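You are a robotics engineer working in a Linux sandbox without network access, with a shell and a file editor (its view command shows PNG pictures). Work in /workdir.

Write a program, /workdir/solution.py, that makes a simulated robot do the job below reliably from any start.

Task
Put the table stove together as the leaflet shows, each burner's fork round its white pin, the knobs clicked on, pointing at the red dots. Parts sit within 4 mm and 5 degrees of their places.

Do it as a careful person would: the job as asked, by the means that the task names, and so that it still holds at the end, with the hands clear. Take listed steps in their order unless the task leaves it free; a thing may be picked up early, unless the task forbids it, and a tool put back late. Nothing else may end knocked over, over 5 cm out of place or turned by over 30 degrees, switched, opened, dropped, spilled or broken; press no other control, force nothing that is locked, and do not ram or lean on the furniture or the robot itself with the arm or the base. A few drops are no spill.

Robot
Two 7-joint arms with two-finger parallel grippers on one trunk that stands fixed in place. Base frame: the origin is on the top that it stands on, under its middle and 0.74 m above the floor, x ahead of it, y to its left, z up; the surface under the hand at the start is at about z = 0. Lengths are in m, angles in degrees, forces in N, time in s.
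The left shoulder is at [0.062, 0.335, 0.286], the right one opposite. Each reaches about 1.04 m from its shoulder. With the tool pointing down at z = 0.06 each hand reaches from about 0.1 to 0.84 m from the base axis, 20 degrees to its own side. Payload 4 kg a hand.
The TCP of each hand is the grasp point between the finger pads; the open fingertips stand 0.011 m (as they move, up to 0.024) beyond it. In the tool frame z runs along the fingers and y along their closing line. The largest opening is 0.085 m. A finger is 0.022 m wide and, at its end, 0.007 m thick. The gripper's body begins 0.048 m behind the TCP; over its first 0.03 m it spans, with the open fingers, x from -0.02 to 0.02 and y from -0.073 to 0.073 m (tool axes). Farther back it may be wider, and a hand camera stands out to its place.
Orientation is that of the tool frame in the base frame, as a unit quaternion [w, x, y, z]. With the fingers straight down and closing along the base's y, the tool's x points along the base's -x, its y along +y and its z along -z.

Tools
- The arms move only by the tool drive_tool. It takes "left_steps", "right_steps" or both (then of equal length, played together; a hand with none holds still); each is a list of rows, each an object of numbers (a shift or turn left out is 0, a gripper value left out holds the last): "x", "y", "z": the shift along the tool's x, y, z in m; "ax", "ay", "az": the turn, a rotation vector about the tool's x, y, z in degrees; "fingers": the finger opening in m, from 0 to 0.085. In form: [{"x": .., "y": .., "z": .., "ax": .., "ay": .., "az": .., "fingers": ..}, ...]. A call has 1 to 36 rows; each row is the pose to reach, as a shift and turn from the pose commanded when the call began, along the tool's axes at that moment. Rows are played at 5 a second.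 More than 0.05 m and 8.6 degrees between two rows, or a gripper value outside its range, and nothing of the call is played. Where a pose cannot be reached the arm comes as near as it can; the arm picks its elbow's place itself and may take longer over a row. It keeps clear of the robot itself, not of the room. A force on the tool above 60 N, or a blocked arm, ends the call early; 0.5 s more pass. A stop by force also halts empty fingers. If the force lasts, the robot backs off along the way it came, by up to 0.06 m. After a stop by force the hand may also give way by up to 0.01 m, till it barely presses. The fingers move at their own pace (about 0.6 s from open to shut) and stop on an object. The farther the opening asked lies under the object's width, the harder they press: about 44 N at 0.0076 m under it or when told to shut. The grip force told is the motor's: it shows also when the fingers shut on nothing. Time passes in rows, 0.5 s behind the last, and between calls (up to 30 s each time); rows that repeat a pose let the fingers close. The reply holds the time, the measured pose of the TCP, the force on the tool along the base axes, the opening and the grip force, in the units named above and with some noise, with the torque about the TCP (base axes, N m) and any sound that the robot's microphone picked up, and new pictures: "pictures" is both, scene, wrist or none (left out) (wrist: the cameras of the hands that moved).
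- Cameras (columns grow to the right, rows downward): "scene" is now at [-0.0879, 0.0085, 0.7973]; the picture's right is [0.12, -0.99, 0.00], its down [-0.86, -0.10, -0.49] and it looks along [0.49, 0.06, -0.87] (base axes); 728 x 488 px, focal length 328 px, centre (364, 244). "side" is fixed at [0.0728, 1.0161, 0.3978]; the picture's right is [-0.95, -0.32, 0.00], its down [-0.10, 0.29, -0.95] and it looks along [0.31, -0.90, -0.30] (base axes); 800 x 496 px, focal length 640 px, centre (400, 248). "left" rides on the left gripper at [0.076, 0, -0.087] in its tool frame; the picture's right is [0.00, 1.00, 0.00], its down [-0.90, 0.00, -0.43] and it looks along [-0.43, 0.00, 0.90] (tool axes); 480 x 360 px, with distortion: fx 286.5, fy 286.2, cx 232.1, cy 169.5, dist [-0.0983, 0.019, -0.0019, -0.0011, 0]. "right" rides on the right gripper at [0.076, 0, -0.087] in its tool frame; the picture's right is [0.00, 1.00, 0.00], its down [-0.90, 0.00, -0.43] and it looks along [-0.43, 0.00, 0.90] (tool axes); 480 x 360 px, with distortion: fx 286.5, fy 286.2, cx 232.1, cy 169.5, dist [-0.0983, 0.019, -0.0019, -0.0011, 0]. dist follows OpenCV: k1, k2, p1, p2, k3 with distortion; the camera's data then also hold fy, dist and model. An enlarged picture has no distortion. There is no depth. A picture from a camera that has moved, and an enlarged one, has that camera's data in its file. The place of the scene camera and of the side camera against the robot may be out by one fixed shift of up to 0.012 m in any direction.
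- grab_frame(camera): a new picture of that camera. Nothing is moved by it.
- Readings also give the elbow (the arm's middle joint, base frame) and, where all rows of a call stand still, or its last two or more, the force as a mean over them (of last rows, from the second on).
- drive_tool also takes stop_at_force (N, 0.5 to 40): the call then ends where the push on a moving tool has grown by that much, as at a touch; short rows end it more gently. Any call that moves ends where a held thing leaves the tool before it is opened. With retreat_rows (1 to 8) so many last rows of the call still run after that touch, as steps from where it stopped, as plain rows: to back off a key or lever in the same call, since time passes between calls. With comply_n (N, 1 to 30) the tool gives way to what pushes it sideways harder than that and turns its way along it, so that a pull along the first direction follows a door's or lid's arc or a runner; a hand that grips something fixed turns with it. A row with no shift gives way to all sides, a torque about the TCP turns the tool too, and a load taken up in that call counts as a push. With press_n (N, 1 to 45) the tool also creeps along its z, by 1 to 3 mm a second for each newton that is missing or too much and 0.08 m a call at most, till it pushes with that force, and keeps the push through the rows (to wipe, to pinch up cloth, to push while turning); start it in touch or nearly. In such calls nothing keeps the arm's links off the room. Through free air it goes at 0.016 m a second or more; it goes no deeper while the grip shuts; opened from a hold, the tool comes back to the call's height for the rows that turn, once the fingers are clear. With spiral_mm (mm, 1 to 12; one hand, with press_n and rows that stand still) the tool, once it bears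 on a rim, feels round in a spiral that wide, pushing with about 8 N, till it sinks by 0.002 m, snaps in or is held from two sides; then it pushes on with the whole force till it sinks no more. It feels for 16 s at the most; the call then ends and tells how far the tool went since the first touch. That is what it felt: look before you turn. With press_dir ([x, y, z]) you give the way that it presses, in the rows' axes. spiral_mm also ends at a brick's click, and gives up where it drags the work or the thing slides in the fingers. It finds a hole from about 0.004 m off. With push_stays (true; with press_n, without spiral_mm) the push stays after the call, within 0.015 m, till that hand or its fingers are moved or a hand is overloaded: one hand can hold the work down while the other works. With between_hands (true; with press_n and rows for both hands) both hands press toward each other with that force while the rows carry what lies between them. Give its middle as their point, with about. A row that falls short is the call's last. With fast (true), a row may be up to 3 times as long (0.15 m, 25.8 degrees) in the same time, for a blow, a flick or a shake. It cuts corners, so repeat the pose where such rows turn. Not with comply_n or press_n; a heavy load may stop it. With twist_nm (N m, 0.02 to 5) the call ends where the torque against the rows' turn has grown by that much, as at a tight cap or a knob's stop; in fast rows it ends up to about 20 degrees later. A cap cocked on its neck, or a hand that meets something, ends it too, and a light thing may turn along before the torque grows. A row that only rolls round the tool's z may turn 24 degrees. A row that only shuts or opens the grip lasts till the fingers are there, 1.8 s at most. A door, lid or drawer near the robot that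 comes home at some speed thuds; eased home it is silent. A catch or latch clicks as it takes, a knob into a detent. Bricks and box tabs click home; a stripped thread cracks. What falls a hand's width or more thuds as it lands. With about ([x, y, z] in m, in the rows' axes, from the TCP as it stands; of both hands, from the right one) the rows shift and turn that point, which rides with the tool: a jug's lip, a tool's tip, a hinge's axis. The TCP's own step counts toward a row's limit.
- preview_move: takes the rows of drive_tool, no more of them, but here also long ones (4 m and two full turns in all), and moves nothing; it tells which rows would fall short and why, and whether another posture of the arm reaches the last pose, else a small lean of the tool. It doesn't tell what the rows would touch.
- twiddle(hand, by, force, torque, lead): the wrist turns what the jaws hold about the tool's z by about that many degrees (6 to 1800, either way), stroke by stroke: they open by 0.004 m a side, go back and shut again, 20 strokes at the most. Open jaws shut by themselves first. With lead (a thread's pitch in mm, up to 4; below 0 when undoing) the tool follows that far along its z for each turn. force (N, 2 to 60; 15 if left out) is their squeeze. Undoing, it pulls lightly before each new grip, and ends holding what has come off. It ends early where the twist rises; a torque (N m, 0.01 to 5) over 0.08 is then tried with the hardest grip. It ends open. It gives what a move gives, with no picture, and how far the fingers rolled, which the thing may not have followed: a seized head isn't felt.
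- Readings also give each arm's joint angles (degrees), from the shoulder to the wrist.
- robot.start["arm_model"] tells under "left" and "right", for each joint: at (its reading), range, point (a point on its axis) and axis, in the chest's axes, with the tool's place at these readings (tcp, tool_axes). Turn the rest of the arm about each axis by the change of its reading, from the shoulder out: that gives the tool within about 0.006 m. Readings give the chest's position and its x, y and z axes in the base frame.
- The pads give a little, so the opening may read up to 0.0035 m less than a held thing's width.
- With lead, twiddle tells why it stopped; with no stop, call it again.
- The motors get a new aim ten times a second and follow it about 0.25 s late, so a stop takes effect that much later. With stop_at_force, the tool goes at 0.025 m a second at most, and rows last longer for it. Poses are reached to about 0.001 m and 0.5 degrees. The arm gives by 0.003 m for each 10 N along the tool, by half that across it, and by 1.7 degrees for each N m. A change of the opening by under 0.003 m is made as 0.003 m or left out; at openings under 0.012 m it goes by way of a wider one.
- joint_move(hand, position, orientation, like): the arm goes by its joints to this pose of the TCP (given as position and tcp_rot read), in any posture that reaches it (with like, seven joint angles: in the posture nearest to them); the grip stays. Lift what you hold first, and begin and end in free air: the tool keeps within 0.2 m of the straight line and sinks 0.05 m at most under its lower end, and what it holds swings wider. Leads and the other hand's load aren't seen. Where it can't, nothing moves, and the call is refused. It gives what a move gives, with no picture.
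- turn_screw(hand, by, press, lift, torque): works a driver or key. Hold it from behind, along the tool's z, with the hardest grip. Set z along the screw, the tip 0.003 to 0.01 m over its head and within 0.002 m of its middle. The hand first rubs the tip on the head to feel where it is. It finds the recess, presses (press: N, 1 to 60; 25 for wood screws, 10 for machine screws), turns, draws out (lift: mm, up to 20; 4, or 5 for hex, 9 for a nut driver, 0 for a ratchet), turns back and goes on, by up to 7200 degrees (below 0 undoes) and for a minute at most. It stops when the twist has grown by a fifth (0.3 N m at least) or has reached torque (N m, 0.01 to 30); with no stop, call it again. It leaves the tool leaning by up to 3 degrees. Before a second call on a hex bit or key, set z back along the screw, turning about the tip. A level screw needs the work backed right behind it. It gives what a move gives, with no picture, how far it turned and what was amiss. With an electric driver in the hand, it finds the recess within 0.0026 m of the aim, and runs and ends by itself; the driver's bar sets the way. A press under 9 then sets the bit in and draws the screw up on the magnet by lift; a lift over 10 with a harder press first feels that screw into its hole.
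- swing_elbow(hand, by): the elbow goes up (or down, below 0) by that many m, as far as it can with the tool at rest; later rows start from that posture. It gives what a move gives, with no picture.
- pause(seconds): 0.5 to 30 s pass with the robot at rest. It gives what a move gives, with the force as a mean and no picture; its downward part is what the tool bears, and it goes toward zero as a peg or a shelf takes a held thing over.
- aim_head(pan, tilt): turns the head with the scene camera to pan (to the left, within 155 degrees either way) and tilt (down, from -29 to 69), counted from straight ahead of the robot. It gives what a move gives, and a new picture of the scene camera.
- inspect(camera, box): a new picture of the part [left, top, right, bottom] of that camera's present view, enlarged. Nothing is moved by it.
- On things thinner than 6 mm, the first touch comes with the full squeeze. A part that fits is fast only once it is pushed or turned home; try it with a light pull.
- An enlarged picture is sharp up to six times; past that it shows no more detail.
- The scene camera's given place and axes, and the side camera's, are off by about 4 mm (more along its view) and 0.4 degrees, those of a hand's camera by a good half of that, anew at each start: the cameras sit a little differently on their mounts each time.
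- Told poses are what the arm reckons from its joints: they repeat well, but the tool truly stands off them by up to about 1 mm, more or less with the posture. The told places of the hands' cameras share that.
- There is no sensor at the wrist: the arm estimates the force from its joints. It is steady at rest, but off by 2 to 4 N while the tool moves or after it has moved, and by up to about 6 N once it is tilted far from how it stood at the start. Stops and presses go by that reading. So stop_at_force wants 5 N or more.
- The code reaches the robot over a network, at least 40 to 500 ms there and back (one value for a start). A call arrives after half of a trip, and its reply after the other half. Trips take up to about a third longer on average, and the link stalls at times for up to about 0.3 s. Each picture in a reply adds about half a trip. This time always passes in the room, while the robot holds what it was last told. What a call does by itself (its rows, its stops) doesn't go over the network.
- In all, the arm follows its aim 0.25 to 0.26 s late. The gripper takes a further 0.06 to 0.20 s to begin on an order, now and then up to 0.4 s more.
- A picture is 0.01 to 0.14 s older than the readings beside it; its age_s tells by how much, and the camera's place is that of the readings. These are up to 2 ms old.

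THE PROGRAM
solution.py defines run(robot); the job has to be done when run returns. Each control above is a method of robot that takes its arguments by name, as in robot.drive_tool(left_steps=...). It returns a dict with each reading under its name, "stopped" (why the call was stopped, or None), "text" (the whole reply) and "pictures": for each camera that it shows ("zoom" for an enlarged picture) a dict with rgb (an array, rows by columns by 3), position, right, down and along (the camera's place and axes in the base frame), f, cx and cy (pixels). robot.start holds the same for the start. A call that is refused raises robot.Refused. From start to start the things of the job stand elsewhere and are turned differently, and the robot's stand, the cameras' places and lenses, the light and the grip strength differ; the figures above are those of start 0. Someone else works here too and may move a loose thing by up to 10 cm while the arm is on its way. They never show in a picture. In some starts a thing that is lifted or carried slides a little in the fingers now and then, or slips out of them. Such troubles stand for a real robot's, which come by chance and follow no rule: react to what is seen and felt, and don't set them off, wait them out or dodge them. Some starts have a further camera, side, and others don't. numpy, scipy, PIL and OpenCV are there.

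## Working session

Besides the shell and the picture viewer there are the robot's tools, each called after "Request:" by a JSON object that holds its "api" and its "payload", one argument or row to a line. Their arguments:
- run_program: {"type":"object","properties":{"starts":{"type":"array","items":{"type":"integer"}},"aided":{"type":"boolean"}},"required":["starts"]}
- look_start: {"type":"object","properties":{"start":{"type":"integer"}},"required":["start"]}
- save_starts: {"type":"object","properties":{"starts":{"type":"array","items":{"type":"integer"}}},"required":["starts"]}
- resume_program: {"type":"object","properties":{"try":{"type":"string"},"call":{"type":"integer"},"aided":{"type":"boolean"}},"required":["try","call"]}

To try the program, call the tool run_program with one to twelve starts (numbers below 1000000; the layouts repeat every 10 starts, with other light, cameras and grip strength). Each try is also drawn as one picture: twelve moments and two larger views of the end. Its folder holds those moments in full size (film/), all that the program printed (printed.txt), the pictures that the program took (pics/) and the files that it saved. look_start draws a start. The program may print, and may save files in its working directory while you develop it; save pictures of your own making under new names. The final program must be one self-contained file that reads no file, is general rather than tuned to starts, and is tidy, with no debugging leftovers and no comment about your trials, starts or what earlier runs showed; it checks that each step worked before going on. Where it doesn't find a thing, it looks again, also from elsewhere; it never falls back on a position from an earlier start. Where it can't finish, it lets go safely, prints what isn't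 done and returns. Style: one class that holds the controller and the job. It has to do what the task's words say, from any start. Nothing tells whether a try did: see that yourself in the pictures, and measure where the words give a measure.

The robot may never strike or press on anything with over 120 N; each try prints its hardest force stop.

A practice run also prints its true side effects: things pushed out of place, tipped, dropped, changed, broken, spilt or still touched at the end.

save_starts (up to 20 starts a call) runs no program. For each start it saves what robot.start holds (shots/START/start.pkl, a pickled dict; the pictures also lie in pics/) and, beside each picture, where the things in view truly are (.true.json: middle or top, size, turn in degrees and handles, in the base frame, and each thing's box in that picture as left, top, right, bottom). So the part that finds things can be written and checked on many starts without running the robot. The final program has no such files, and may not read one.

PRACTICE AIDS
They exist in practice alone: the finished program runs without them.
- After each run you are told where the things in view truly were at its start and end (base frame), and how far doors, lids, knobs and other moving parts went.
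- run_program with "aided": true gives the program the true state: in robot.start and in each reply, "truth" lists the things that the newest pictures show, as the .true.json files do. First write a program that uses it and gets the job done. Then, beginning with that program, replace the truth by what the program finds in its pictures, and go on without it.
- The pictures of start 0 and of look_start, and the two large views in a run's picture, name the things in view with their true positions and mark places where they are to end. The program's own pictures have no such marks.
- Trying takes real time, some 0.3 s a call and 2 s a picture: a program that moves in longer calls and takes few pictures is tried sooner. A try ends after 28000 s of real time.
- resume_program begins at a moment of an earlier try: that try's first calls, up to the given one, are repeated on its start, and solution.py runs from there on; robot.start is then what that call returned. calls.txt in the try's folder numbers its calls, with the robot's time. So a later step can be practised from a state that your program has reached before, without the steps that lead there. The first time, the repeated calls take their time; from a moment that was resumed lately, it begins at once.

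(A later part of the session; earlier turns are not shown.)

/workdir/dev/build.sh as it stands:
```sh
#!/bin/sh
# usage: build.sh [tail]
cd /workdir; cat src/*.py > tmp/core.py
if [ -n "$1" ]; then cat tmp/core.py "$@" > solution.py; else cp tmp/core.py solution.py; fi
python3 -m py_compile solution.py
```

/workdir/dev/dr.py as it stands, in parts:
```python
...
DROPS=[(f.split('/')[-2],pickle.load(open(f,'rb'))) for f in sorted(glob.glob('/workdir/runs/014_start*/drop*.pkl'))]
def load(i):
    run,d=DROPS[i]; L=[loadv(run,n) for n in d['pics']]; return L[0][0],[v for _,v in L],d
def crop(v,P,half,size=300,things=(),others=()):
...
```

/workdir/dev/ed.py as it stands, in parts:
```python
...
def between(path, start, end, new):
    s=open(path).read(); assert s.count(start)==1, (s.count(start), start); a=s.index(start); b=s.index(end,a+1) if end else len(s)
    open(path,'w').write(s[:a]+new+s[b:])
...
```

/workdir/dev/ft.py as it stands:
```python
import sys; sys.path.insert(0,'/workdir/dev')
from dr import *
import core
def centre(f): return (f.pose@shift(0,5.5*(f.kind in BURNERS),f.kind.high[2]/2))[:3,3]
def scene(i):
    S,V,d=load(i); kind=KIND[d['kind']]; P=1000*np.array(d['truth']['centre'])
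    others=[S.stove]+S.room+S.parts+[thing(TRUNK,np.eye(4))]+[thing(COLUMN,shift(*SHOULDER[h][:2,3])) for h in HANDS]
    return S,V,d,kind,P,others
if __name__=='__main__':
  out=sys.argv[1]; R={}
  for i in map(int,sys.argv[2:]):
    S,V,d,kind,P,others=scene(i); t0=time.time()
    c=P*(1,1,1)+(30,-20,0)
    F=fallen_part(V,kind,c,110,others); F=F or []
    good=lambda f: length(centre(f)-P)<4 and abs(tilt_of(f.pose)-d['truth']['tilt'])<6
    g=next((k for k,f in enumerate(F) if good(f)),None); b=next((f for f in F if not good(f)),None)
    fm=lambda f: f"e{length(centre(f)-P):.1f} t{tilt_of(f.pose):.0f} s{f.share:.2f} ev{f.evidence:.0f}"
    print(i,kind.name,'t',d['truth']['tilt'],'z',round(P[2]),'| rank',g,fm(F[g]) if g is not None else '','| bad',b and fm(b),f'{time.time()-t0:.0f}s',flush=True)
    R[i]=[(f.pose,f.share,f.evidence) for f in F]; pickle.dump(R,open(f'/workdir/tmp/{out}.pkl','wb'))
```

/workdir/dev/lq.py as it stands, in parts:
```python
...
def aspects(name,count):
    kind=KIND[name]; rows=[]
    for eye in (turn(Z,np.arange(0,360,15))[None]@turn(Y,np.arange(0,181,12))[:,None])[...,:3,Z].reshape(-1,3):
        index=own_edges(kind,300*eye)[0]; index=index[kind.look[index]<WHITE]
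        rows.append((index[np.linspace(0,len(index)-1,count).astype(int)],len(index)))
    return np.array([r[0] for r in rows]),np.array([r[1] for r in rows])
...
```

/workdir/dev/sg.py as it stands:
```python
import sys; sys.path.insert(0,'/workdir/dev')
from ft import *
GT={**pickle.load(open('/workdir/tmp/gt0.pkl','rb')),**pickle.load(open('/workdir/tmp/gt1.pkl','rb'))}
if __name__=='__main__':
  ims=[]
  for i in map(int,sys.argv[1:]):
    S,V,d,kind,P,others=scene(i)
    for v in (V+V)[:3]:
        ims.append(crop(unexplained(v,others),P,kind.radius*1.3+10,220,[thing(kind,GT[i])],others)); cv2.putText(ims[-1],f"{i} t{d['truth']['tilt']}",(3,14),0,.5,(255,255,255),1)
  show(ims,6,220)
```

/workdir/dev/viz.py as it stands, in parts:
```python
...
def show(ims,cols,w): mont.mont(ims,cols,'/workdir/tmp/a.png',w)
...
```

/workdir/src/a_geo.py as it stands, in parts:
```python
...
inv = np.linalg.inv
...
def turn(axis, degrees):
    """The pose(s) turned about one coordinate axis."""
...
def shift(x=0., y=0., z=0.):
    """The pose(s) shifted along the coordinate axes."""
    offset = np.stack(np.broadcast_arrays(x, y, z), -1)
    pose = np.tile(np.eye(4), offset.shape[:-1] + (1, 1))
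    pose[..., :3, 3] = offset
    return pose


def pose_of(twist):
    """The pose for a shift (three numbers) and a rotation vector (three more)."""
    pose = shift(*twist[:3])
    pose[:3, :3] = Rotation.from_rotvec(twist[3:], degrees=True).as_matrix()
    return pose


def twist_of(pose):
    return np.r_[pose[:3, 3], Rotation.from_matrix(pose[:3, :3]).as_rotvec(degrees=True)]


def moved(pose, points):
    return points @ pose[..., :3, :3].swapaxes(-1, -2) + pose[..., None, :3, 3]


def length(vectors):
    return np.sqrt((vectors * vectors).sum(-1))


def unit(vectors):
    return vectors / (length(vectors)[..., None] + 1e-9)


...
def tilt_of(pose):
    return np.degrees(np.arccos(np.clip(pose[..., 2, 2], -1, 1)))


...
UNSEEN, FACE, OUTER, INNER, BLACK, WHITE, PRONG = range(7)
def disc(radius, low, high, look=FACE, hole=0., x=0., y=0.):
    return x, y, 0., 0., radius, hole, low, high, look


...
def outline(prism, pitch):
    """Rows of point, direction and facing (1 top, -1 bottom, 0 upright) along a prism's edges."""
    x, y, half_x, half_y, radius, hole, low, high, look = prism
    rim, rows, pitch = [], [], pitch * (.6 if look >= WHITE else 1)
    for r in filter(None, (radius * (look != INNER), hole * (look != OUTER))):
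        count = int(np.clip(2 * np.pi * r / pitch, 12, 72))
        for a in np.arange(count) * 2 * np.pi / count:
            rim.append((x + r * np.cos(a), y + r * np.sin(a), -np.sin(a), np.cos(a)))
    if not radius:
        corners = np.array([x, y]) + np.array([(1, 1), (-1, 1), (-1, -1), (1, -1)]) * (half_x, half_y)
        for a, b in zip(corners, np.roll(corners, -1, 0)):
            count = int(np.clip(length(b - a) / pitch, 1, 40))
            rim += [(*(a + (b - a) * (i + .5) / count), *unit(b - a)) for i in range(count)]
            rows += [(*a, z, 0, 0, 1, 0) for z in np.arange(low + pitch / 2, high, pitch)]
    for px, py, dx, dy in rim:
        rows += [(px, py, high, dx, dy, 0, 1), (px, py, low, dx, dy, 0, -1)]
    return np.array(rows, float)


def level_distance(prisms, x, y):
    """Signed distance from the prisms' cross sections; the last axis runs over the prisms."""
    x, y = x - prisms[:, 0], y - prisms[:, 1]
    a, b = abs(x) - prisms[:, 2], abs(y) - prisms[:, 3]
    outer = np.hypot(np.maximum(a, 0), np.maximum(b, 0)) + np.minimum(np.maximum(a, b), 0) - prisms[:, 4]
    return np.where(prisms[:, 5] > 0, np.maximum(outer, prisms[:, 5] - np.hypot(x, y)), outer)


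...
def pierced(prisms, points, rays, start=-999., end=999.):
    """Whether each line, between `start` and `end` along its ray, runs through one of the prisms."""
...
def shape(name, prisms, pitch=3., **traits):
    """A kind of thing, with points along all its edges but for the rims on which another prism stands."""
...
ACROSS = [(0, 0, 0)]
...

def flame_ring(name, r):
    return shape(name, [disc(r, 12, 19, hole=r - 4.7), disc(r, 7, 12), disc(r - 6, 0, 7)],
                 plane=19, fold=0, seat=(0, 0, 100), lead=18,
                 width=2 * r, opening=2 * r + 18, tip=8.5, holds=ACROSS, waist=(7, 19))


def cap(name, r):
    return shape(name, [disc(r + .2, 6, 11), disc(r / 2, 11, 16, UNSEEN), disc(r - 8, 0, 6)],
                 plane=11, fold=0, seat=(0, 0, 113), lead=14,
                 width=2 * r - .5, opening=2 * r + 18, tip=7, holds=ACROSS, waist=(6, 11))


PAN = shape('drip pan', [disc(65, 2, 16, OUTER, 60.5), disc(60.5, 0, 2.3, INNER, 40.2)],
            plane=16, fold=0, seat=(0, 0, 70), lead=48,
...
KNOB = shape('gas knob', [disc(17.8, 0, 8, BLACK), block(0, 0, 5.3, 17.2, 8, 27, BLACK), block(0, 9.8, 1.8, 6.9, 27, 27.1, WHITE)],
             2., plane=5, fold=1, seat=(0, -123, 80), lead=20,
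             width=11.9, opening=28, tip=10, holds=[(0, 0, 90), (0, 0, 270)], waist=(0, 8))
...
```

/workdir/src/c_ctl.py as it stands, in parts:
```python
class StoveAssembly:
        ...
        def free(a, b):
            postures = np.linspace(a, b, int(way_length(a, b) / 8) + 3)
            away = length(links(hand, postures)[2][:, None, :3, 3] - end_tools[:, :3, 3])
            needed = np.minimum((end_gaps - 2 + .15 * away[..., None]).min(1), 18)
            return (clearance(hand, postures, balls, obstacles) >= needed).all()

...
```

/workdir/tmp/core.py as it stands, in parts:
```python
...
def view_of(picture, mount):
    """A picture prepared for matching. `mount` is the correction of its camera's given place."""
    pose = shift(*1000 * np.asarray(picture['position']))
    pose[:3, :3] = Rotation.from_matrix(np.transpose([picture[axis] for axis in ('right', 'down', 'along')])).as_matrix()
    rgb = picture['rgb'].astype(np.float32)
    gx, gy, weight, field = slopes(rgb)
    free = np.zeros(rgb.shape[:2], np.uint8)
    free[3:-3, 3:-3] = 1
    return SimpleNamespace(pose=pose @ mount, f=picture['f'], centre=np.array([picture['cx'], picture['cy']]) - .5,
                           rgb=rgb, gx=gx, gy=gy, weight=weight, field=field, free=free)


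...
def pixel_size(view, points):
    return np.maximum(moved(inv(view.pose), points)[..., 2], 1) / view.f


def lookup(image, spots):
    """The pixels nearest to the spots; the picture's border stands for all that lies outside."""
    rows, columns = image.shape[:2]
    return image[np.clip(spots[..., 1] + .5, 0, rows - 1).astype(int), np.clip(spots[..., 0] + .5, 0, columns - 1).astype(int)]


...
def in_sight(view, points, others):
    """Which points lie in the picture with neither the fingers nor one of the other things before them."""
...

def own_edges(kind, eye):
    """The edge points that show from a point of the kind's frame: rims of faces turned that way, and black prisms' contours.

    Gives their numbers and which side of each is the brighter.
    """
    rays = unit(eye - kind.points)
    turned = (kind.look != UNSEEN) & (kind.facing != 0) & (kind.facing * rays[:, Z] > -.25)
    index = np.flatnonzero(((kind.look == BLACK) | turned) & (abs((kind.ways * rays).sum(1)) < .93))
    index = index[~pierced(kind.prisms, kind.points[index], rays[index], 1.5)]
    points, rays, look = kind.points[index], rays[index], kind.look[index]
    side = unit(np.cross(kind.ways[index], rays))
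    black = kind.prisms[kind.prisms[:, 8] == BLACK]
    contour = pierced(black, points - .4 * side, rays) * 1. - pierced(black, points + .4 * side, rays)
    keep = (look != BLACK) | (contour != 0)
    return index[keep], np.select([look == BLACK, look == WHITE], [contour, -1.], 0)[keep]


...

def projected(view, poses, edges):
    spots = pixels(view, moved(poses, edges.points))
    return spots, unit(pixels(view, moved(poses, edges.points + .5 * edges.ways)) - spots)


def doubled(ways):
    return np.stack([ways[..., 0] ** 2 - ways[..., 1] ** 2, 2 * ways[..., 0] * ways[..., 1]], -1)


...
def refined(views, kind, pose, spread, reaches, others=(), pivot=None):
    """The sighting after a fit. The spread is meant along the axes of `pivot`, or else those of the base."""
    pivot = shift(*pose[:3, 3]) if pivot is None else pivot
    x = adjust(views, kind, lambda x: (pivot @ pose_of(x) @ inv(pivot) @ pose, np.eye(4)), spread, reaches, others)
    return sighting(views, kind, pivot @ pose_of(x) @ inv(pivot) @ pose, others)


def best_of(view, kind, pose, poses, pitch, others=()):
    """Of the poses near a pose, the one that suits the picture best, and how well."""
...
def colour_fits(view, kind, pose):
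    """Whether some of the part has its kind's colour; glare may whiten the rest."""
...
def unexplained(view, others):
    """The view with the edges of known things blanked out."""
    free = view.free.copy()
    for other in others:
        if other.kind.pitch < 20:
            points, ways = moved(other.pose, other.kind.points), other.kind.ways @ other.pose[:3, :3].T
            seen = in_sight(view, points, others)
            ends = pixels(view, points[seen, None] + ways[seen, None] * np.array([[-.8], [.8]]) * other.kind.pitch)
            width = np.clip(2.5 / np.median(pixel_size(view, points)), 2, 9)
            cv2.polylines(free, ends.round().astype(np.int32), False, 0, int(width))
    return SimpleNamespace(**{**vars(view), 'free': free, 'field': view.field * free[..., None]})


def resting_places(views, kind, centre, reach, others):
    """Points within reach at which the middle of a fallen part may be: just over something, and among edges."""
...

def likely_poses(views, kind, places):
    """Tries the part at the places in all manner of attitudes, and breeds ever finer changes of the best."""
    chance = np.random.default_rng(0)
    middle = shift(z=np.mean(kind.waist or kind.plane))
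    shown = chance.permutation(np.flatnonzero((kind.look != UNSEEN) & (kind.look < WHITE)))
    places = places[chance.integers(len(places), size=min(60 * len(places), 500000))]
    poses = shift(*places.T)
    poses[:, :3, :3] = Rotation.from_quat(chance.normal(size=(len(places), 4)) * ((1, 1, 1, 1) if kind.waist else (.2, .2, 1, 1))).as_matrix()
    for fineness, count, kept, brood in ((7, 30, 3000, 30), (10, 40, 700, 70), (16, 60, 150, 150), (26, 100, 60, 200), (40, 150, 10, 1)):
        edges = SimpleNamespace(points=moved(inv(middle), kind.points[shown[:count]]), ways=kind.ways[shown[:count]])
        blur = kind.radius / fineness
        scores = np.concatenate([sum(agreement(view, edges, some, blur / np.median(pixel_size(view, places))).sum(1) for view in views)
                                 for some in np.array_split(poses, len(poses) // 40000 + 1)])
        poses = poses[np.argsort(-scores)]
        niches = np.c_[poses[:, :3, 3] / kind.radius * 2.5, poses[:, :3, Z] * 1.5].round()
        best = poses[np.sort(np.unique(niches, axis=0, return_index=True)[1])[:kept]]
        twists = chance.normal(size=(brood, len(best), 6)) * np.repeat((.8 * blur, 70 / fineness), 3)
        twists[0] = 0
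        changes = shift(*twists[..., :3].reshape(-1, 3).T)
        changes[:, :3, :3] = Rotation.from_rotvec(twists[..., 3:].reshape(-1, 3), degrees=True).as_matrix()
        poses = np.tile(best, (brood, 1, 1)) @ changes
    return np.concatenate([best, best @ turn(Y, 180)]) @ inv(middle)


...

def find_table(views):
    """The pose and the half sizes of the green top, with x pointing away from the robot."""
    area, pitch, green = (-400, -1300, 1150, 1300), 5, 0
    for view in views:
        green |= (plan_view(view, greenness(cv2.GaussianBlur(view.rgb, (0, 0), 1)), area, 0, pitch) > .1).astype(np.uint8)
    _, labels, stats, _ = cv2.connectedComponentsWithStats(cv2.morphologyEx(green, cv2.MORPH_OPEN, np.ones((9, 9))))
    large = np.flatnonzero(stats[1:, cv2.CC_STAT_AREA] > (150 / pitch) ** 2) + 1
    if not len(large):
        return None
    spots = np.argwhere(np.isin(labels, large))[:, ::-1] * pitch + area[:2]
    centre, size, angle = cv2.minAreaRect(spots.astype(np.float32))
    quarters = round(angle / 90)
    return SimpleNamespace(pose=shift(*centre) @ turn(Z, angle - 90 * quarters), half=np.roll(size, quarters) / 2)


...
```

View /workdir/tmp/a.png

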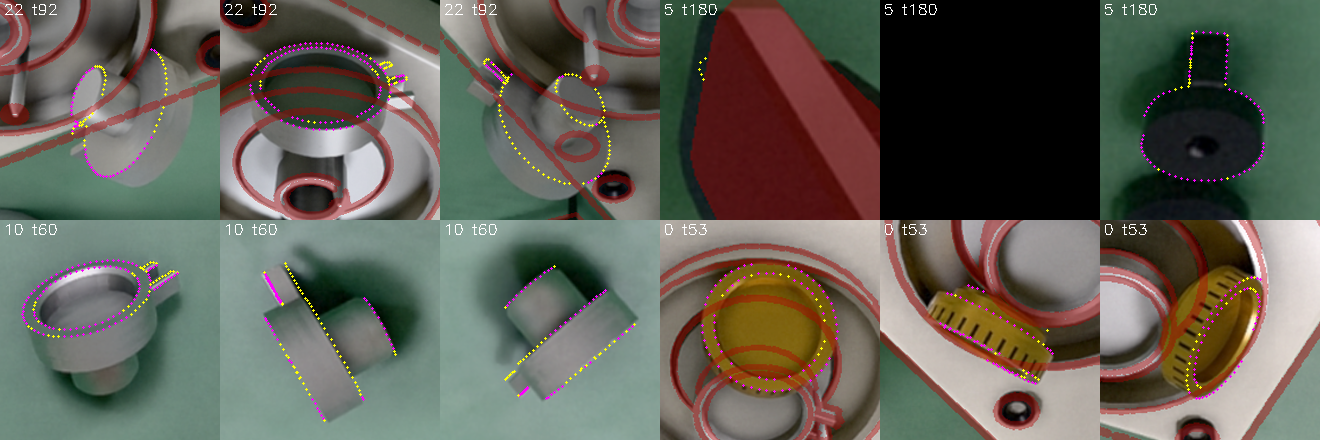

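```bash
cd /workdir; python3 - <<'E'
import sys; sys.path.insert(0,'dev'); from ed import *
between(A,"    rim, rows, pitch = [], [], pitch","def level_distance",'''    rim, pitch = [], pitch * (.6 if look >= WHITE else 1)
    if radius:
        corners = (x, y) + radius * turn(Z, np.arange(0, 360, 18))[:, :2, X]
        for r in filter(None, (radius * (look != INNER), hole * (look != OUTER))):
            count = int(np.clip(2 * np.pi * r / pitch, 12, 72))
            for a in np.arange(count) * 2 * np.pi / count:
                rim.append((x + r * np.cos(a), y + r * np.sin(a), -np.sin(a), np.cos(a)))
    else:
        corners = (x, y) + np.array([(1, 1), (-1, 1), (-1, -1), (1, -1)]) * (half_x, half_y)
        for a, b in zip(corners, np.roll(corners, -1, 0)):
            count = int(np.clip(length(b - a) / pitch, 1, 40))
            rim += [(*(a + (b - a) * (i + .5) / count), *unit(b - a)) for i in range(count)]
    rows = [(*corner, z, 0, 0, 1, 0) for corner in corners for z in np.arange(low + pitch / 2, high, pitch)]
    for px, py, dx, dy in rim:
        rows += [(px, py, high, dx, dy, 0, 1), (px, py, low, dx, dy, 0, -1)]
    return np.array(rows, float)


''')
between(B,"def own_edges(","def projected(",'''def own_edges(kind, eye, outlined):
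    """The edge points that show from a point of the kind's frame, by number, and which side of each is the brighter.

    These are the rims of the faces turned that way and the contour of what is black, or of the whole if `outlined`.
    """
    rays = unit(eye - kind.points)
    rim = (kind.look != UNSEEN) & (kind.look != BLACK) & (kind.facing != 0) & (kind.facing * rays[:, Z] > -.25)
    index = np.flatnonzero((rim | (kind.look == BLACK) | outlined) & (abs((kind.ways * rays).sum(1)) < .93))
    index = index[~pierced(kind.prisms, kind.points[index], rays[index], 1.5)]
    points, rays, look = kind.points[index], rays[index], kind.look[index]
    side = unit(np.cross(kind.ways[index], rays))
    solid = kind.prisms[(kind.prisms[:, 8] == BLACK) | outlined]
    contour = pierced(solid, points - .4 * side, rays) * 1. - pierced(solid, points + .4 * side, rays)
    keep = rim[index] | (contour != 0)
    return index[keep], np.select([look == BLACK, look == WHITE], [contour, -1.], 0)[keep]


def visible_edges(view, kind, pose, others=()):
    """The edge points that should show in the view, in the kind's frame; the telling ones give away its way round."""
    index, brighter = own_edges(kind, (inv(pose) @ view.pose)[:3, 3], view.outlined)
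    seen = in_sight(view, moved(pose, kind.points[index]), others)
    index = index[seen]
    pixel = float(np.median(pixel_size(view, moved(pose, kind.points[index] if len(index) else kind.points))))
    return SimpleNamespace(points=kind.points[index], ways=kind.ways[index], brighter=brighter[seen],
                           telling=kind.look[index] >= WHITE, pixel=pixel)


''')
sub(B,"field=field, free=free)","field=field, free=free, outlined=False)")
sub(B,"'field': view.field * free[..., None]})","'field': view.field * free[..., None], 'outlined': True})")
sub(B,"            seen = in_sight(view, points, others)\n            ends","            seen = in_sight(view, points, others) & (other.kind.facing != 0)\n            ends")
E
dev/build.sh dev/log.py; sed -i 's/own_edges(kind,300\*eye)/own_edges(kind,300*eye,True)/' dev/lq.py; export OMP_NUM_THREADS=1;  python3 dev/sg.py 22 29 10 0 12 8 7 14; O='sat=.5,c=.25,pw=.5;sat=.3,c=.4,pw=.5'; python3 dev/lq.py $O 0 10 22 29 > tmp/o1 & python3 dev/lq.py $O 12 1 7 9 14 > tmp/o2; wait; cat tmp/o1 tmp/o2
```

```text
0 ame ring np9779 | 0 0.75 | 0 1.09 | 0 0.90 | 0 0.94 | 0 0.95 24
0 ame ring np9779 | 0 0.73 | 4 1.23 | 0 0.97 | 0 0.96 | 0 0.96 24
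10 l burner np4811 | 388 0.78 | 284 0.98 | 1 1.25 | 0 1.13 | 0 1.16 22
10 l burner np4811 | 423 0.86 | 22 1.20 | 0 1.37 | 0 1.03 | 0 1.14 19
22 e burner np9899 | 274 0.76 | 66 1.09 | 3 1.10 | 0 1.01 | 0 1.16 25
22 e burner np9899 | 215 0.48 | 107 1.02 | 1 1.20 | 0 1.07 | 0 1.17 23
29 rner cap np3504 | 0 0.99 | 0 0.96 | 0 0.97 | 0 0.97 | 0 0.96 18
29 rner cap np3504 | 0 0.99 | 0 0.96 | 0 0.97 | 0 0.97 | 0 0.94 16
12 nob ring np11791 | 0 1.07 | 0 0.95 | 0 1.07 | 0 1.03 | 0 1.03 27
12 nob ring np11791 | 0 1.10 | 0 0.96 | 0 1.05 | 0 1.01 | 0 1.02 22
1 nob ring np10755 | 1 1.21 | 0 1.00 | 0 0.99 | 0 1.03 | 0 1.03 19
1 nob ring np10755 | 2 1.29 | 0 1.00 | 0 1.00 | 0 1.04 | 0 1.00 23
7 gas knob np11914 | -- 1.26 | 36 1.15 | 0 1.06 | 0 1.02 | 0 1.00 21
7 gas knob np11914 | -- 1.36 | 24 1.15 | 0 1.13 | 0 1.03 | 0 1.01 20
9 gas knob np3655 | 0 1.17 | 0 1.16 | 0 1.11 | 0 1.04 | 0 0.97 16
9 gas knob np3655 | 1 1.23 | 0 1.20 | 0 1.10 | 0 1.04 | 0 0.97 15
14  support np660 | 0 1.10 | 0 1.08 | 0 1.29 | 0 1.07 | 0 1.06 27
14  support np660 | 0 1.10 | 0 1.08 | 0 1.39 | 0 1.11 | 0 1.13 11
```

View /workdir/tmp/a.png

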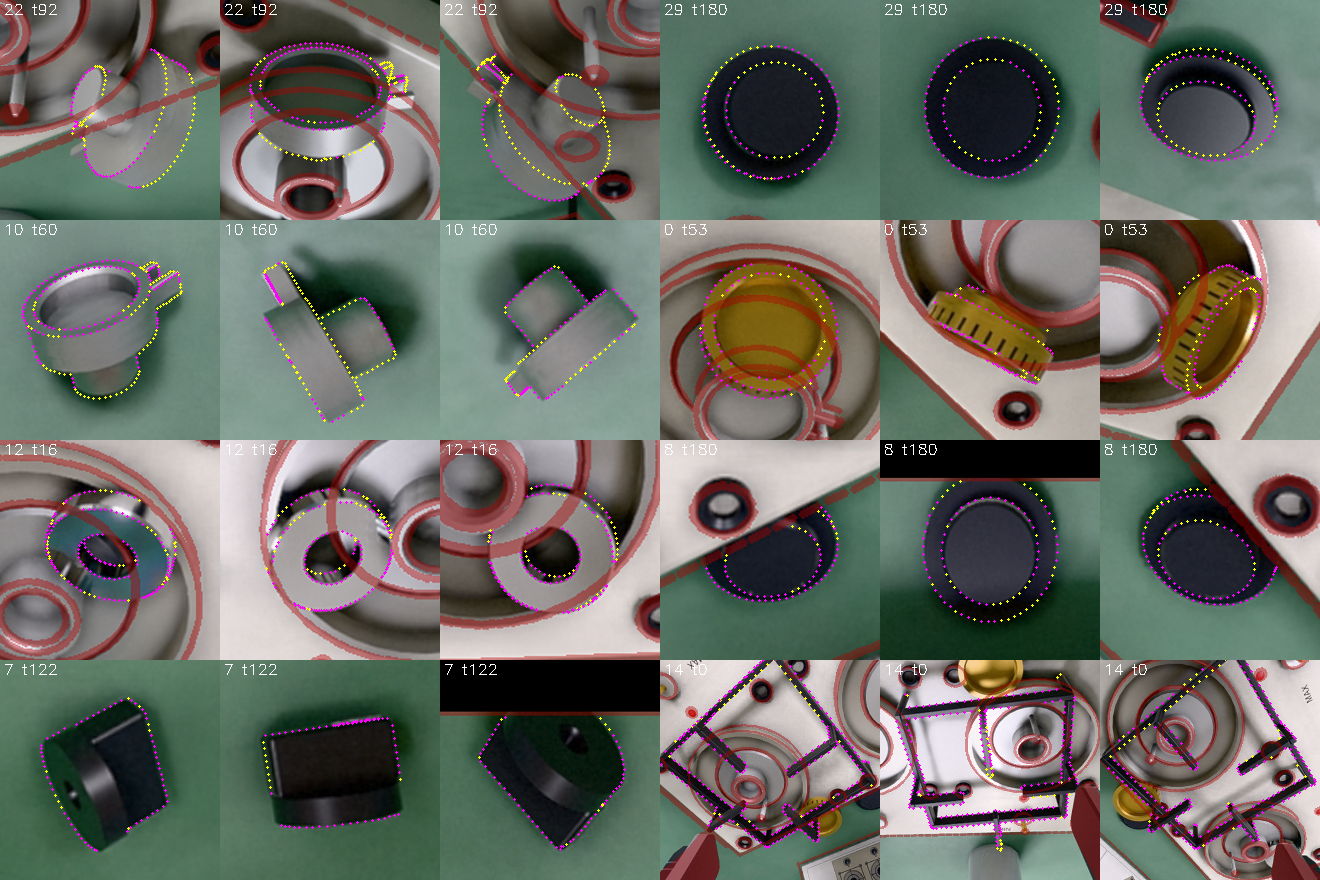

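```bash
cd /workdir; export OMP_NUM_THREADS=1; cat > tmp/cp.py <<'E'
import sys; sys.path.insert(0,'/workdir/dev')
from sg import *
ims=[]
for i in (29,38,47,2):
    S,V,d,kind,P,others=scene(i); print(i,d['truth'],GT[i][:3,3] if i in GT else None)
    for v in (V+V)[:3]:
        v=SimpleNamespace(**vars(v)); v.rgb=np.clip(255*(v.rgb/255)**.6,0,255)
        ims.append(crop(v,P,kind.radius*1.25,300)); cv2.putText(ims[-1],f"{i} t{d['truth']['tilt']}",(3,14),0,.5,(255,255,255),1)
show(ims,4,300)
E
python3 tmp/cp.py | cut -c1-220
```

```text
29 {'name': 'large burner cap', 'centre': [0.255, 0.374, 0.008], 'size': [0.056, 0.056, 0.016], 'yaw': 179.0, 'tilt': 180, 'foot_top_z': [0.0, 0.016]} [255.5 373.6  15. ]
38 {'name': 'small burner cap', 'centre': [0.357, -0.271, 0.082], 'size': [0.044, 0.044, 0.016], 'yaw': -79.0, 'tilt': 19, 'foot_top_z': [0.065, 0.098]} [ 357.9 -273.1   76.5]
47 {'name': 'small burner cap', 'centre': [0.72, -0.463, 0.008], 'size': [0.044, 0.044, 0.016], 'yaw': 14.0, 'tilt': 180, 'foot_top_z': [0.0, 0.016]} [ 719.3 -462.4   14.5]
2 {'name': 'small burner cap', 'centre': [0.645, -0.556, 0.008], 'size': [0.044, 0.044, 0.016], 'yaw': -118.0, 'tilt': 0, 'foot_top_z': [0.0, 0.016]} [ 644.5 -556.9    1.4]
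```

View /workdir/tmp/a.png

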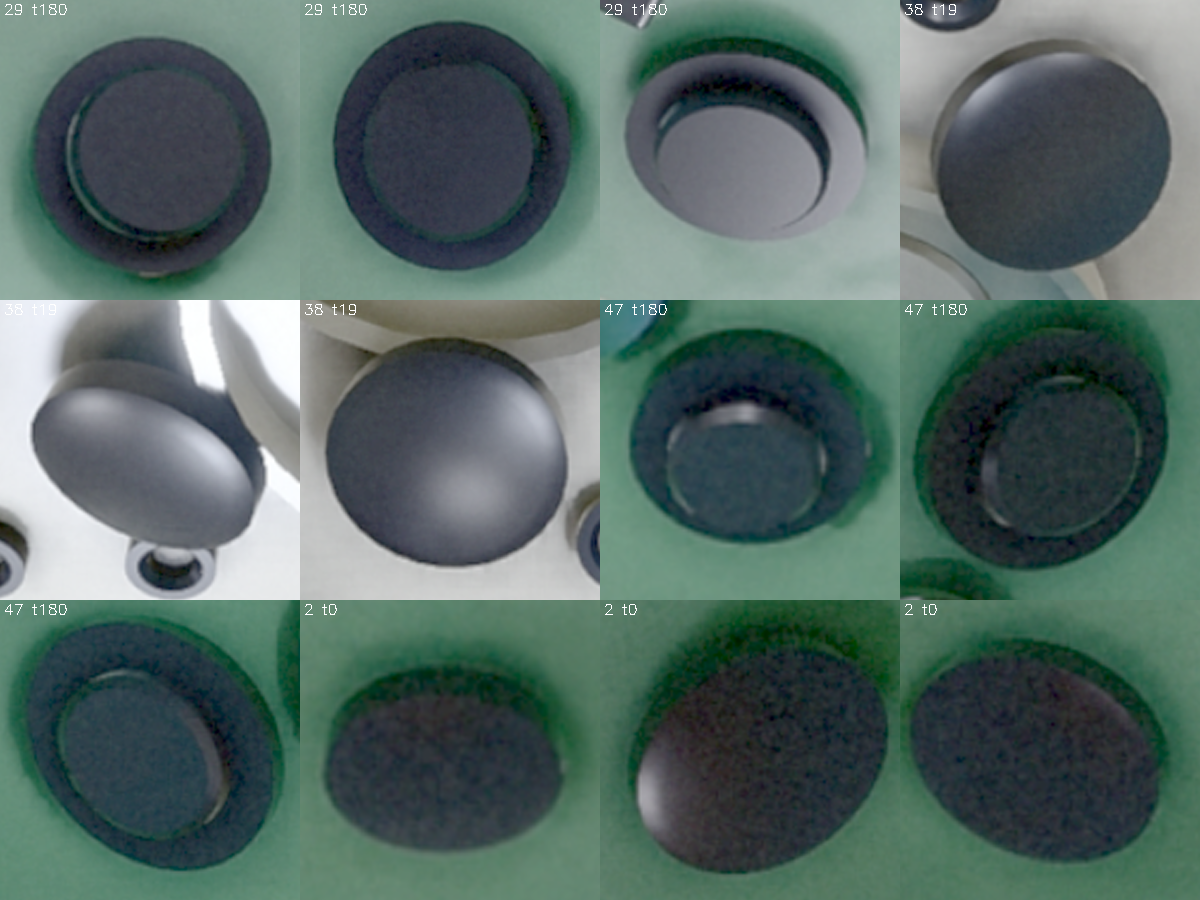

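```bash
cd /workdir; export OMP_NUM_THREADS=1; cat > tmp/ct.py <<'E'
import sys; sys.path.insert(0,'/workdir/dev')
from sg import *
flat={}
for i,(r,d) in enumerate(DROPS):
    t=d['truth']
    if t and t['tilt'] in (0,180) and t['centre'][2]<.02 and sys.argv[1] in d['kind']: flat[i]=t['tilt']
print(flat)
cases=[]
for i,tilt in flat.items():
    S,V,d,kind,P,others=scene(i); cases.append((i,[unexplained(v,others) for v in V],kind,P,tilt,others))
def mk(r,p):
    if sys.argv[1]=='cap': return shape('c',[disc(r+p[0],p[1],p[2]),disc(r/2,p[2],15,UNSEEN),disc(r-p[3],0,p[1])],2.)
    if sys.argv[1]=='flame': return shape('c',[disc(r+p[0],12,p[2],hole=r-p[4]),disc(r+p[0],p[1],12),disc(r-p[3],0,p[1])],2.)
def ev(p,verbose=False):
    out=[]
    for i,V,kind,P,tilt,others in cases:
        r=round(kind.radius); k=mk(r,p); H=16 if sys.argv[1]=='cap' else 19
        pose=shift(P[0],P[1],H*(tilt>0))@turn(X,tilt)
        f=refined(V,k,pose,(2,2,0,0,0,0),(2,1.2,.8)); out.append(f.share)
        if verbose:
            g=refined(V,k,pose,(2,2,2,3,3,0),(2,1.2,.8)); print(i,tilt,round(f.share,2),round(g.share,2),(g.pose-pose)[:3,3],round(tilt_of(g.pose)))
    return np.mean(out)
p=np.array([.2,6,11,8] if sys.argv[1]=='cap' else [0,7,19,6,4.7],float); best=ev(p); print(best)
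for step in (1,1,.5,.25):
    for j in range(len(p)):
        for s in (step,-step):
            q=p.copy(); q[j]+=s*(.5 if j==0 else 1); e=ev(q)
            if e>best: p,best=q,e; break
    print(p.tolist(),round(best,3))
ev(p,True)
E
python3 tmp/ct.py cap > tmp/o1 & python3 tmp/ct.py flame > tmp/o2; wait; cat tmp/o1 tmp/o2
```

```text
{2: 0, 6: 0, 8: 180, 15: 0, 28: 0, 29: 180, 40: 0, 47: 180, 60: 0}
0.4506996403611263
[0.2, 6.0, 12.0, 8.0] 0.493
[0.2, 7.0, 13.0, 9.0] 0.601
[-0.04999999999999999, 7.0, 13.5, 9.5] 0.708
[-0.04999999999999999, 7.0, 13.75, 9.75] 0.731
2 0 0.74 0.76 [-0.7 -0.4  0.3] 0
6 0 0.84 0.87 [ 1.3 -0.3  0.4] 0
8 180 0.68 0.69 [-0.8  0.2  0.6] 180
15 0 0.47 0.51 [-0.7 -0.1  1. ] 1
28 0 0.86 0.86 [ 0.2 -0.6  0.1] 1
29 180 0.77 0.75 [ 0.9 -0.4  0.5] 180
40 0 0.71 0.73 [-1.   0.8  0.7] 0
47 180 0.72 0.72 [-0.5  0.6 -0.1] 180
60 0 0.8 0.81 [1.3 0.6 0.3] 1
{4: 0, 17: 0, 24: 0, 33: 180, 58: 0}
0.7677149261130067
[0.0, 7.0, 19.0, 7.0, 4.7] 0.777
[0.0, 7.0, 19.0, 8.0, 4.7] 0.79
[0.0, 7.5, 19.5, 7.5, 4.7] 0.824
[0.125, 7.5, 19.5, 7.5, 4.7] 0.824
4 0 0.83 0.79 [ 0.3 -0.6 -0.6] 0
17 0 0.89 0.9 [0.3 0.2 0.2] 0
24 0 0.74 0.76 [0.3 0.1 0.4] 0
33 180 0.78 0.86 [-0.4  0.3  0.7] 179
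58 0 0.88 0.89 [ 0.8  0.3 -0.5] 0
```

```bash
cd /workdir; python3 - <<'E'
import sys; sys.path.insert(0,'dev'); from ed import *
between(A,"def flame_ring(","PAN = shape",'''def flame_ring(name, r):
    return shape(name, [disc(r, 12, 19.4, hole=r - 4.7), disc(r, 7.4, 12), disc(r - 7.5, 0, 7.4)],
                 2.5, plane=19.4, fold=0, seat=(0, 0, 100), lead=18,
                 width=2 * r, opening=2 * r + 18, tip=8.5, holds=ACROSS, waist=(7.4, 19.4))


def cap(name, r):
    return shape(name, [disc(r, 7, 13.6), disc(r / 2, 13.6, 15.8, UNSEEN), disc(r - 9.6, 0, 7)],
                 2.5, plane=13.6, fold=0, seat=(0, 0, 112.4), lead=14,
                 width=2 * r - .5, opening=2 * r + 18, tip=7.6, holds=ACROSS, waist=(7, 13.6))


''')
between(B,"def likely_poses(","def find_table(",'''def aspects(kind, count):
    """For every direction of view, by slope and bearing: some of the edge points that show, and how many do."""
    eyes = (turn(Z, np.arange(0, 360, 15)) @ turn(Y, np.arange(0, 181, 12))[:, None])[..., :3, Z]
    shown = [own_edges(kind, 300 * eye, True)[0] for eye in eyes.reshape(-1, 3)]
    shown = [index[kind.look[index] < WHITE] for index in shown]
    samples = [index[np.linspace(0, len(index) - 1, count).astype(int)] for index in shown]
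    return np.reshape(samples, eyes.shape[:2] + (count,)), np.reshape([len(index) for index in shown], eyes.shape[:2])


def likeness(view, kind, poses, samples, counts, blur):
    """How well the edges that would show at each pose suit the picture, give or take `blur`."""
    blur = max(blur / np.median(pixel_size(view, poses[:, :3, 3])), .3)
    field = cv2.GaussianBlur(view.field, (0, 0), blur)
    field /= np.hypot(length(field), .4 / np.hypot(1, .85 * blur))[..., None]
    scores = []
    for some in np.array_split(poses, len(poses) // 20000 + 1):
        x, y, z = unit((view.pose[:3, 3] - some[:, None, :3, 3]) @ some[:, :3, :3])[:, 0].T
        aspect = np.rint(np.degrees(np.arccos(z)) / 12).astype(int), np.rint(np.degrees(np.arctan2(y, x)) / 15).astype(int)
        spots, ways = projected(view, some, SimpleNamespace(points=kind.points[samples[aspect]], ways=kind.ways[samples[aspect]]))
        fits = ((lookup(field, spots) * doubled(ways)).sum(-1) - .3) * lookup(view.free, spots)
        scores.append(fits.mean(1) * np.sqrt(counts[aspect]))
    return np.concatenate(scores)


def likely_poses(views, kind, places):
    """Tries the part at the places in all manner of attitudes, and breeds ever finer changes of the best."""
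    chance = np.random.default_rng(0)
    middle = shift(z=np.mean(kind.waist or kind.plane))
    samples, counts = aspects(kind, 120)
    poses = shift(*places[chance.integers(len(places), size=np.clip(60 * len(places), 60000, 500000))].T)
    poses[:, :3, :3] = Rotation.from_quat(chance.normal(size=(len(poses), 4)) * (1 if kind.waist else (.2, .2, 1, 1))).as_matrix()
    for fineness, skip, kept, brood in ((7, 5, 3000, 30), (10, 3, 700, 70), (16, 2, 150, 150), (26, 1, 60, 200), (40, 1, 8, 1)):
        blur = kind.radius / fineness
        scores = sum(likeness(view, kind, poses @ inv(middle), samples[..., ::skip], counts, blur) for view in views)
        poses = poses[np.argsort(-scores)]
        niches = np.c_[poses[:, :3, 3] / kind.radius * 2.5, poses[:, :3, Z] * 1.5].round()
        best = poses[np.sort(np.unique(niches, axis=0, return_index=True)[1])[:kept]]
        twists = chance.normal(size=(brood, len(best), 6)) * np.repeat((.8 * blur, 70 / fineness), 3)
        twists[0] = 0
        poses = (best @ pose_of(twists)).reshape(-1, 4, 4)
    return np.concatenate([best, best @ turn(Y, 180)]) @ inv(middle)


def fallen_part(views, kind, centre, reach, others):
    """The best reading of a part that lies any way up within reach of a point, or None."""
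    views = [unexplained(view, others) for view in views]
    places = resting_places(views, kind, centre, reach, others)
    found = []
    for pose in likely_poses(views, kind, places) if len(places) else ():
        spread = (3, 3, 3, 6, 6, 6)
        part = refined(views, kind, pose, spread, (4, 2.5, 1.5, 1), others)
        if kind.fold == 1 and part.share > .35:
            turned = part.pose @ turn(Z, np.arange(0, 360, 180 if kind is KNOB else 3))
            pose = max(turned, key=lambda pose: sum(best_of(view, kind, pose, pose[None], 1.5)[0] for view in views))
            part = refined(views, kind, pose, spread, (1.5, 1, .7), others)
        found.append(part)
    return sorted(found, key=lambda part: -part.count * (part.share - .3))


''')
between(A,"def pose_of(","def twist_of",'''def pose_of(twist):
    """The pose(s) for a shift (three numbers) and a rotation vector (three more)."""
    twist = np.asarray(twist, float)
    pose = shift(*np.moveaxis(twist[..., :3], -1, 0))
    pose[..., :3, :3] = Rotation.from_rotvec(twist[..., 3:].reshape(-1, 3), degrees=True).as_matrix().reshape(twist.shape[:-1] + (3, 3))
    return pose


''')
s=open('dev/ft.py').read()
s=s.replace('''ev{f.evidence:.0f}"''','''n{f.count*f.kind.pitch/f.kind.radius:.0f} c{sum(colour_fits(v,kind,f.pose) for v in V)}"''').replace("print(i,kind.name,","print(i,kind.name[-9:],f'v{sum(in_sight(v,moved(GT.get(i,shift(*P)),kind.points[::7]),others).mean()>.5 for v in V)}',").replace("if __name__","GT={**pickle.load(open('/workdir/tmp/gt0.pkl','rb')),**pickle.load(open('/workdir/tmp/gt1.pkl','rb'))}\nif __name__").replace("    S,V,d,kind,P,others=scene(i); t0","    if not DROPS[i][1]['truth']: continue\n    S,V,d,kind,P,others=scene(i); t0")
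open('dev/ft.py','w').write(s)
E
dev/build.sh dev/log.py; export OMP_NUM_THREADS=1; (python3 dev/ft.py f0 $(seq 0 2 61) > tmp/o1 2>&1 & python3 dev/ft.py f1 $(seq 1 2 61) > tmp/o2 2>&1; wait); sort -n tmp/o1 tmp/o2
```

```text
Still running in the background as job /tmp/bash_jobs.1000/d669031ec40d (pid 4698).
```

```bash
cat /tmp/bash_jobs.1000/d669031ec40d/stdout | sed -E 's/ \| rank / r/; s/ \| bad / |/' | cut -c1-110
```

```text
0 lame ring v3 t 53 z 102 r0 e1.8 t53 s0.76 n31 c3 |e7.2 t127 s0.57 n31 c3 32s
1 knob ring v3 t 27 z 85 r0 e1.5 t27 s0.64 n44 c3 |e2.2 t154 s0.47 n40 c3 33s
2 urner cap v3 t 0 z 8 rNone  |e6.4 t16 s0.41 n32 c3 28s
3 knob ring v3 t 0 z 5 r0 e0.6 t0 s0.70 n51 c3 |e1.8 t179 s0.50 n46 c3 33s
4 lame ring v3 t 0 z 10 r0 e1.1 t1 s0.83 n39 c3 |e6.7 t179 s0.73 n36 c3 17s
5 gas knob v1 t 180 z 14 rNone  |e75.6 t78 s0.53 n12 c1 17s
6 urner cap v3 t 0 z 8 r0 e1.3 t0 s0.87 n30 c3 |e5.3 t180 s0.62 n42 c3 22s
7 gas knob v3 t 122 z 12 r0 e1.1 t125 s0.82 n25 c3 |e2.7 t47 s0.51 n35 c3 33s
8 urner cap v3 t 180 z 8 r0 e1.2 t179 s0.83 n28 c3 |e4.1 t1 s0.86 n18 c3 32s
9 gas knob v3 t 122 z 12 r0 e0.9 t125 s0.80 n28 c3 |e19.8 t58 s0.40 n35 c2 23s
10 ll burner v3 t 60 z 15 r0 e0.8 t60 s0.62 n51 c3 |e18.7 t118 s0.43 n30 c3 47s
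11 gas knob v3 t 122 z 12 r0 e1.4 t123 s0.83 n27 c3 |e3.1 t142 s0.55 n25 c3 25s
12 knob ring v3 t 16 z 86 r0 e0.8 t16 s0.77 n39 c3 |e1.4 t164 s0.49 n37 c3 34s
13 lame ring v3 t 0 z 80 r0 e0.9 t0 s0.88 n37 c3 |e7.2 t180 s0.62 n35 c3 31s
14 n support v3 t 0 z 107 r0 e0.6 t0 s0.85 n58 c3 |e5.6 t180 s0.60 n54 c2 25s
15 urner cap v3 t 0 z 8 rNone  |e124.9 t15 s0.45 n28 c3 28s
16 n support v3 t 29 z 68 r0 e1.1 t29 s0.89 n58 c3 |e5.8 t151 s0.47 n64 c1 28s
17 lame ring v3 t 0 z 10 r0 e0.4 t1 s0.92 n45 c3 |e7.4 t179 s0.70 n43 c3 22s
18 ge burner v3 t 12 z 89 r0 e1.2 t12 s0.70 n44 c3 |e18.0 t167 s0.49 n38 c3 62s
19 knob ring v0 t 15 z 86 rNone  |None 1s
20 lame ring v3 t 0 z 80 r0 e0.8 t0 s0.86 n42 c3 |e6.9 t179 s0.65 n38 c3 42s
21 gas knob v3 t 80 z 93 r0 e0.7 t81 s0.77 n27 c3 |e18.3 t101 s0.32 n25 c3 34s
22 ge burner v3 t 92 z 96 r0 e1.2 t92 s0.56 n35 c3 |e130.2 t135 s0.58 n17 c2 45s
23 n support v0 t 180 z 37 r0 e1.9 t180 s0.73 n23 c3 |e7.1 t1 s0.59 n17 c3 26s
24 lame ring v3 t 0 z 10 r0 e0.4 t1 s0.77 n45 c3 |e7.6 t179 s0.63 n41 c3 20s
25 knob ring v3 t 0 z 5 r0 e0.9 t2 s0.71 n52 c3 |e1.6 t178 s0.51 n45 c3 20s
26 gas knob v3 t 122 z 12 r0 e1.0 t123 s0.81 n29 c3 |e3.8 t115 s0.52 n26 c3 22s
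27 ll burner v3 t 53 z 97 r0 e1.5 t53 s0.65 n48 c3 |e14.2 t162 s0.34 n47 c0 45s
28 urner cap v3 t 0 z 8 r0 e0.6 t1 s0.83 n28 c3 |e4.9 t179 s0.58 n40 c3 18s
29 urner cap v3 t 180 z 8 r0 e1.0 t180 s0.76 n37 c3 |e4.4 t0 s0.82 n25 c3 24s
30 ll burner v1 t 23 z 20 r0 e0.9 t23 s0.84 n21 c3 |e18.0 t157 s0.56 n20 c3 48s
31 ge burner v3 t 33 z 16 r0 e0.8 t33 s0.69 n48 c3 |e16.6 t147 s0.45 n42 c3 49s
32 n support v1 t 154 z 57 r0 e1.0 t154 s0.90 n31 c3 |e4.8 t151 s0.45 n32 c2 20s
33 lame ring v3 t 180 z 10 r0 e0.6 t180 s0.89 n42 c3 |e7.3 t0 s0.70 n45 c3 19s
34 knob ring v3 t 0 z 5 r0 e1.1 t1 s0.75 n52 c3 |e2.1 t179 s0.52 n46 c3 16s
35 lame ring v3 t 9 z 86 r0 e0.6 t8 s0.90 n38 c3 |e7.7 t171 s0.71 n33 c3 27s
36 knob ring v3 t 0 z 5 r0 e0.8 t1 s0.79 n52 c3 |e1.7 t178 s0.54 n45 c3 27s
37 gas knob v3 t 5 z 88 r0 e0.9 t5 s0.80 n28 c3 |e18.7 t175 s0.68 n16 c3 28s
38 urner cap v3 t 19 z 82 r0 e0.4 t19 s0.86 n28 c3 |e4.7 t161 s0.65 n36 c3 26s
39 ge burner v3 t 0 z 86 rNone  |e3.3 t6 s0.45 n51 c3 34s
40 urner cap v3 t 0 z 8 r0 e1.5 t1 s0.72 n29 c3 |e1.4 t6 s0.60 n29 c3 19s
41 n support v3 t 29 z 68 r0 e0.5 t29 s0.92 n52 c3 |e5.9 t151 s0.59 n49 c3 19s
42 knob ring v3 t 0 z 5 r0 e1.2 t1 s0.74 n51 c3 |e2.1 t178 s0.52 n45 c3 18s
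43 ll burner v3 t 39 z 88 r0 e1.8 t39 s0.65 n42 c3 |e17.9 t139 s0.48 n39 c3 54s
44 lame ring v3 t 7 z 84 r0 e1.1 t7 s0.87 n38 c3 |e7.3 t174 s0.69 n34 c3 27s
45 gas knob v3 t 97 z 86 r0 e0.7 t100 s0.83 n25 c3 |e4.3 t98 s0.58 n23 c3 26s
46 gas knob v3 t 172 z 84 r0 e0.8 t172 s0.74 n24 c3 |e35.7 t103 s0.66 n26 c3 27s
47 urner cap v3 t 180 z 8 r0 e0.8 t180 s0.71 n42 c3 |e5.0 t0 s0.79 n32 c3 19s
48 knob ring v3 t 180 z 5 r0 e1.6 t180 s0.68 n46 c3 |e2.3 t2 s0.44 n51 c3 17s
49 ge burner v3 t 47 z 86 r0 e0.6 t47 s0.67 n47 c3 |e17.0 t133 s0.46 n41 c3 58s
50 gas knob v3 t 0 z 14 r0 e0.9 t1 s0.85 n37 c3 |e19.1 t177 s0.69 n25 c3 27s
51 drip pan v3 t 0 z 8 r0 e1.2 t0 s0.85 n30 c3 |e12.8 t180 s0.60 n29 c3 17s
52 n support v3 t 0 z 37 r0 e0.8 t0 s0.94 n57 c2 |e5.9 t180 s0.51 n64 c0 18s
53 lame ring v3 t 159 z 86 r0 e0.8 t158 s0.83 n37 c3 |e6.7 t21 s0.67 n39 c3 27s
54 ll burner v3 t 60 z 85 r0 e0.9 t59 s0.69 n49 c3 |e18.6 t119 s0.43 n36 c3 52s
55 gas knob v3 t 157 z 88 r0 e1.1 t157 s0.83 n22 c3 |e18.0 t28 s0.42 n34 c3 28s
56 knob ring v3 t 0 z 75 r0 e0.4 t1 s0.71 n52 c3 |e1.2 t179 s0.48 n46 c3 26s
57 drip pan v3 t 0 z 8 r0 e0.6 t0 s0.84 n27 c3 |e13.1 t176 s0.64 n28 c1 15s
58 lame ring v3 t 0 z 10 r0 e1.1 t0 s0.93 n45 c3 |e6.7 t180 s0.69 n43 c3 17s
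59 urner cap v3 t 0 z 78 r0 e0.7 t1 s0.83 n30 c3 |e5.1 t179 s0.61 n40 c3 24s
60 urner cap v3 t 0 z 8 r0 e1.4 t0 s0.80 n30 c3 |e5.3 t180 s0.58 n42 c3 24s
61 knob ring v3 t 180 z 5 r0 e1.2 t180 s0.79 n46 c3 |e1.5 t173 s0.55 n47 c3 16s
```

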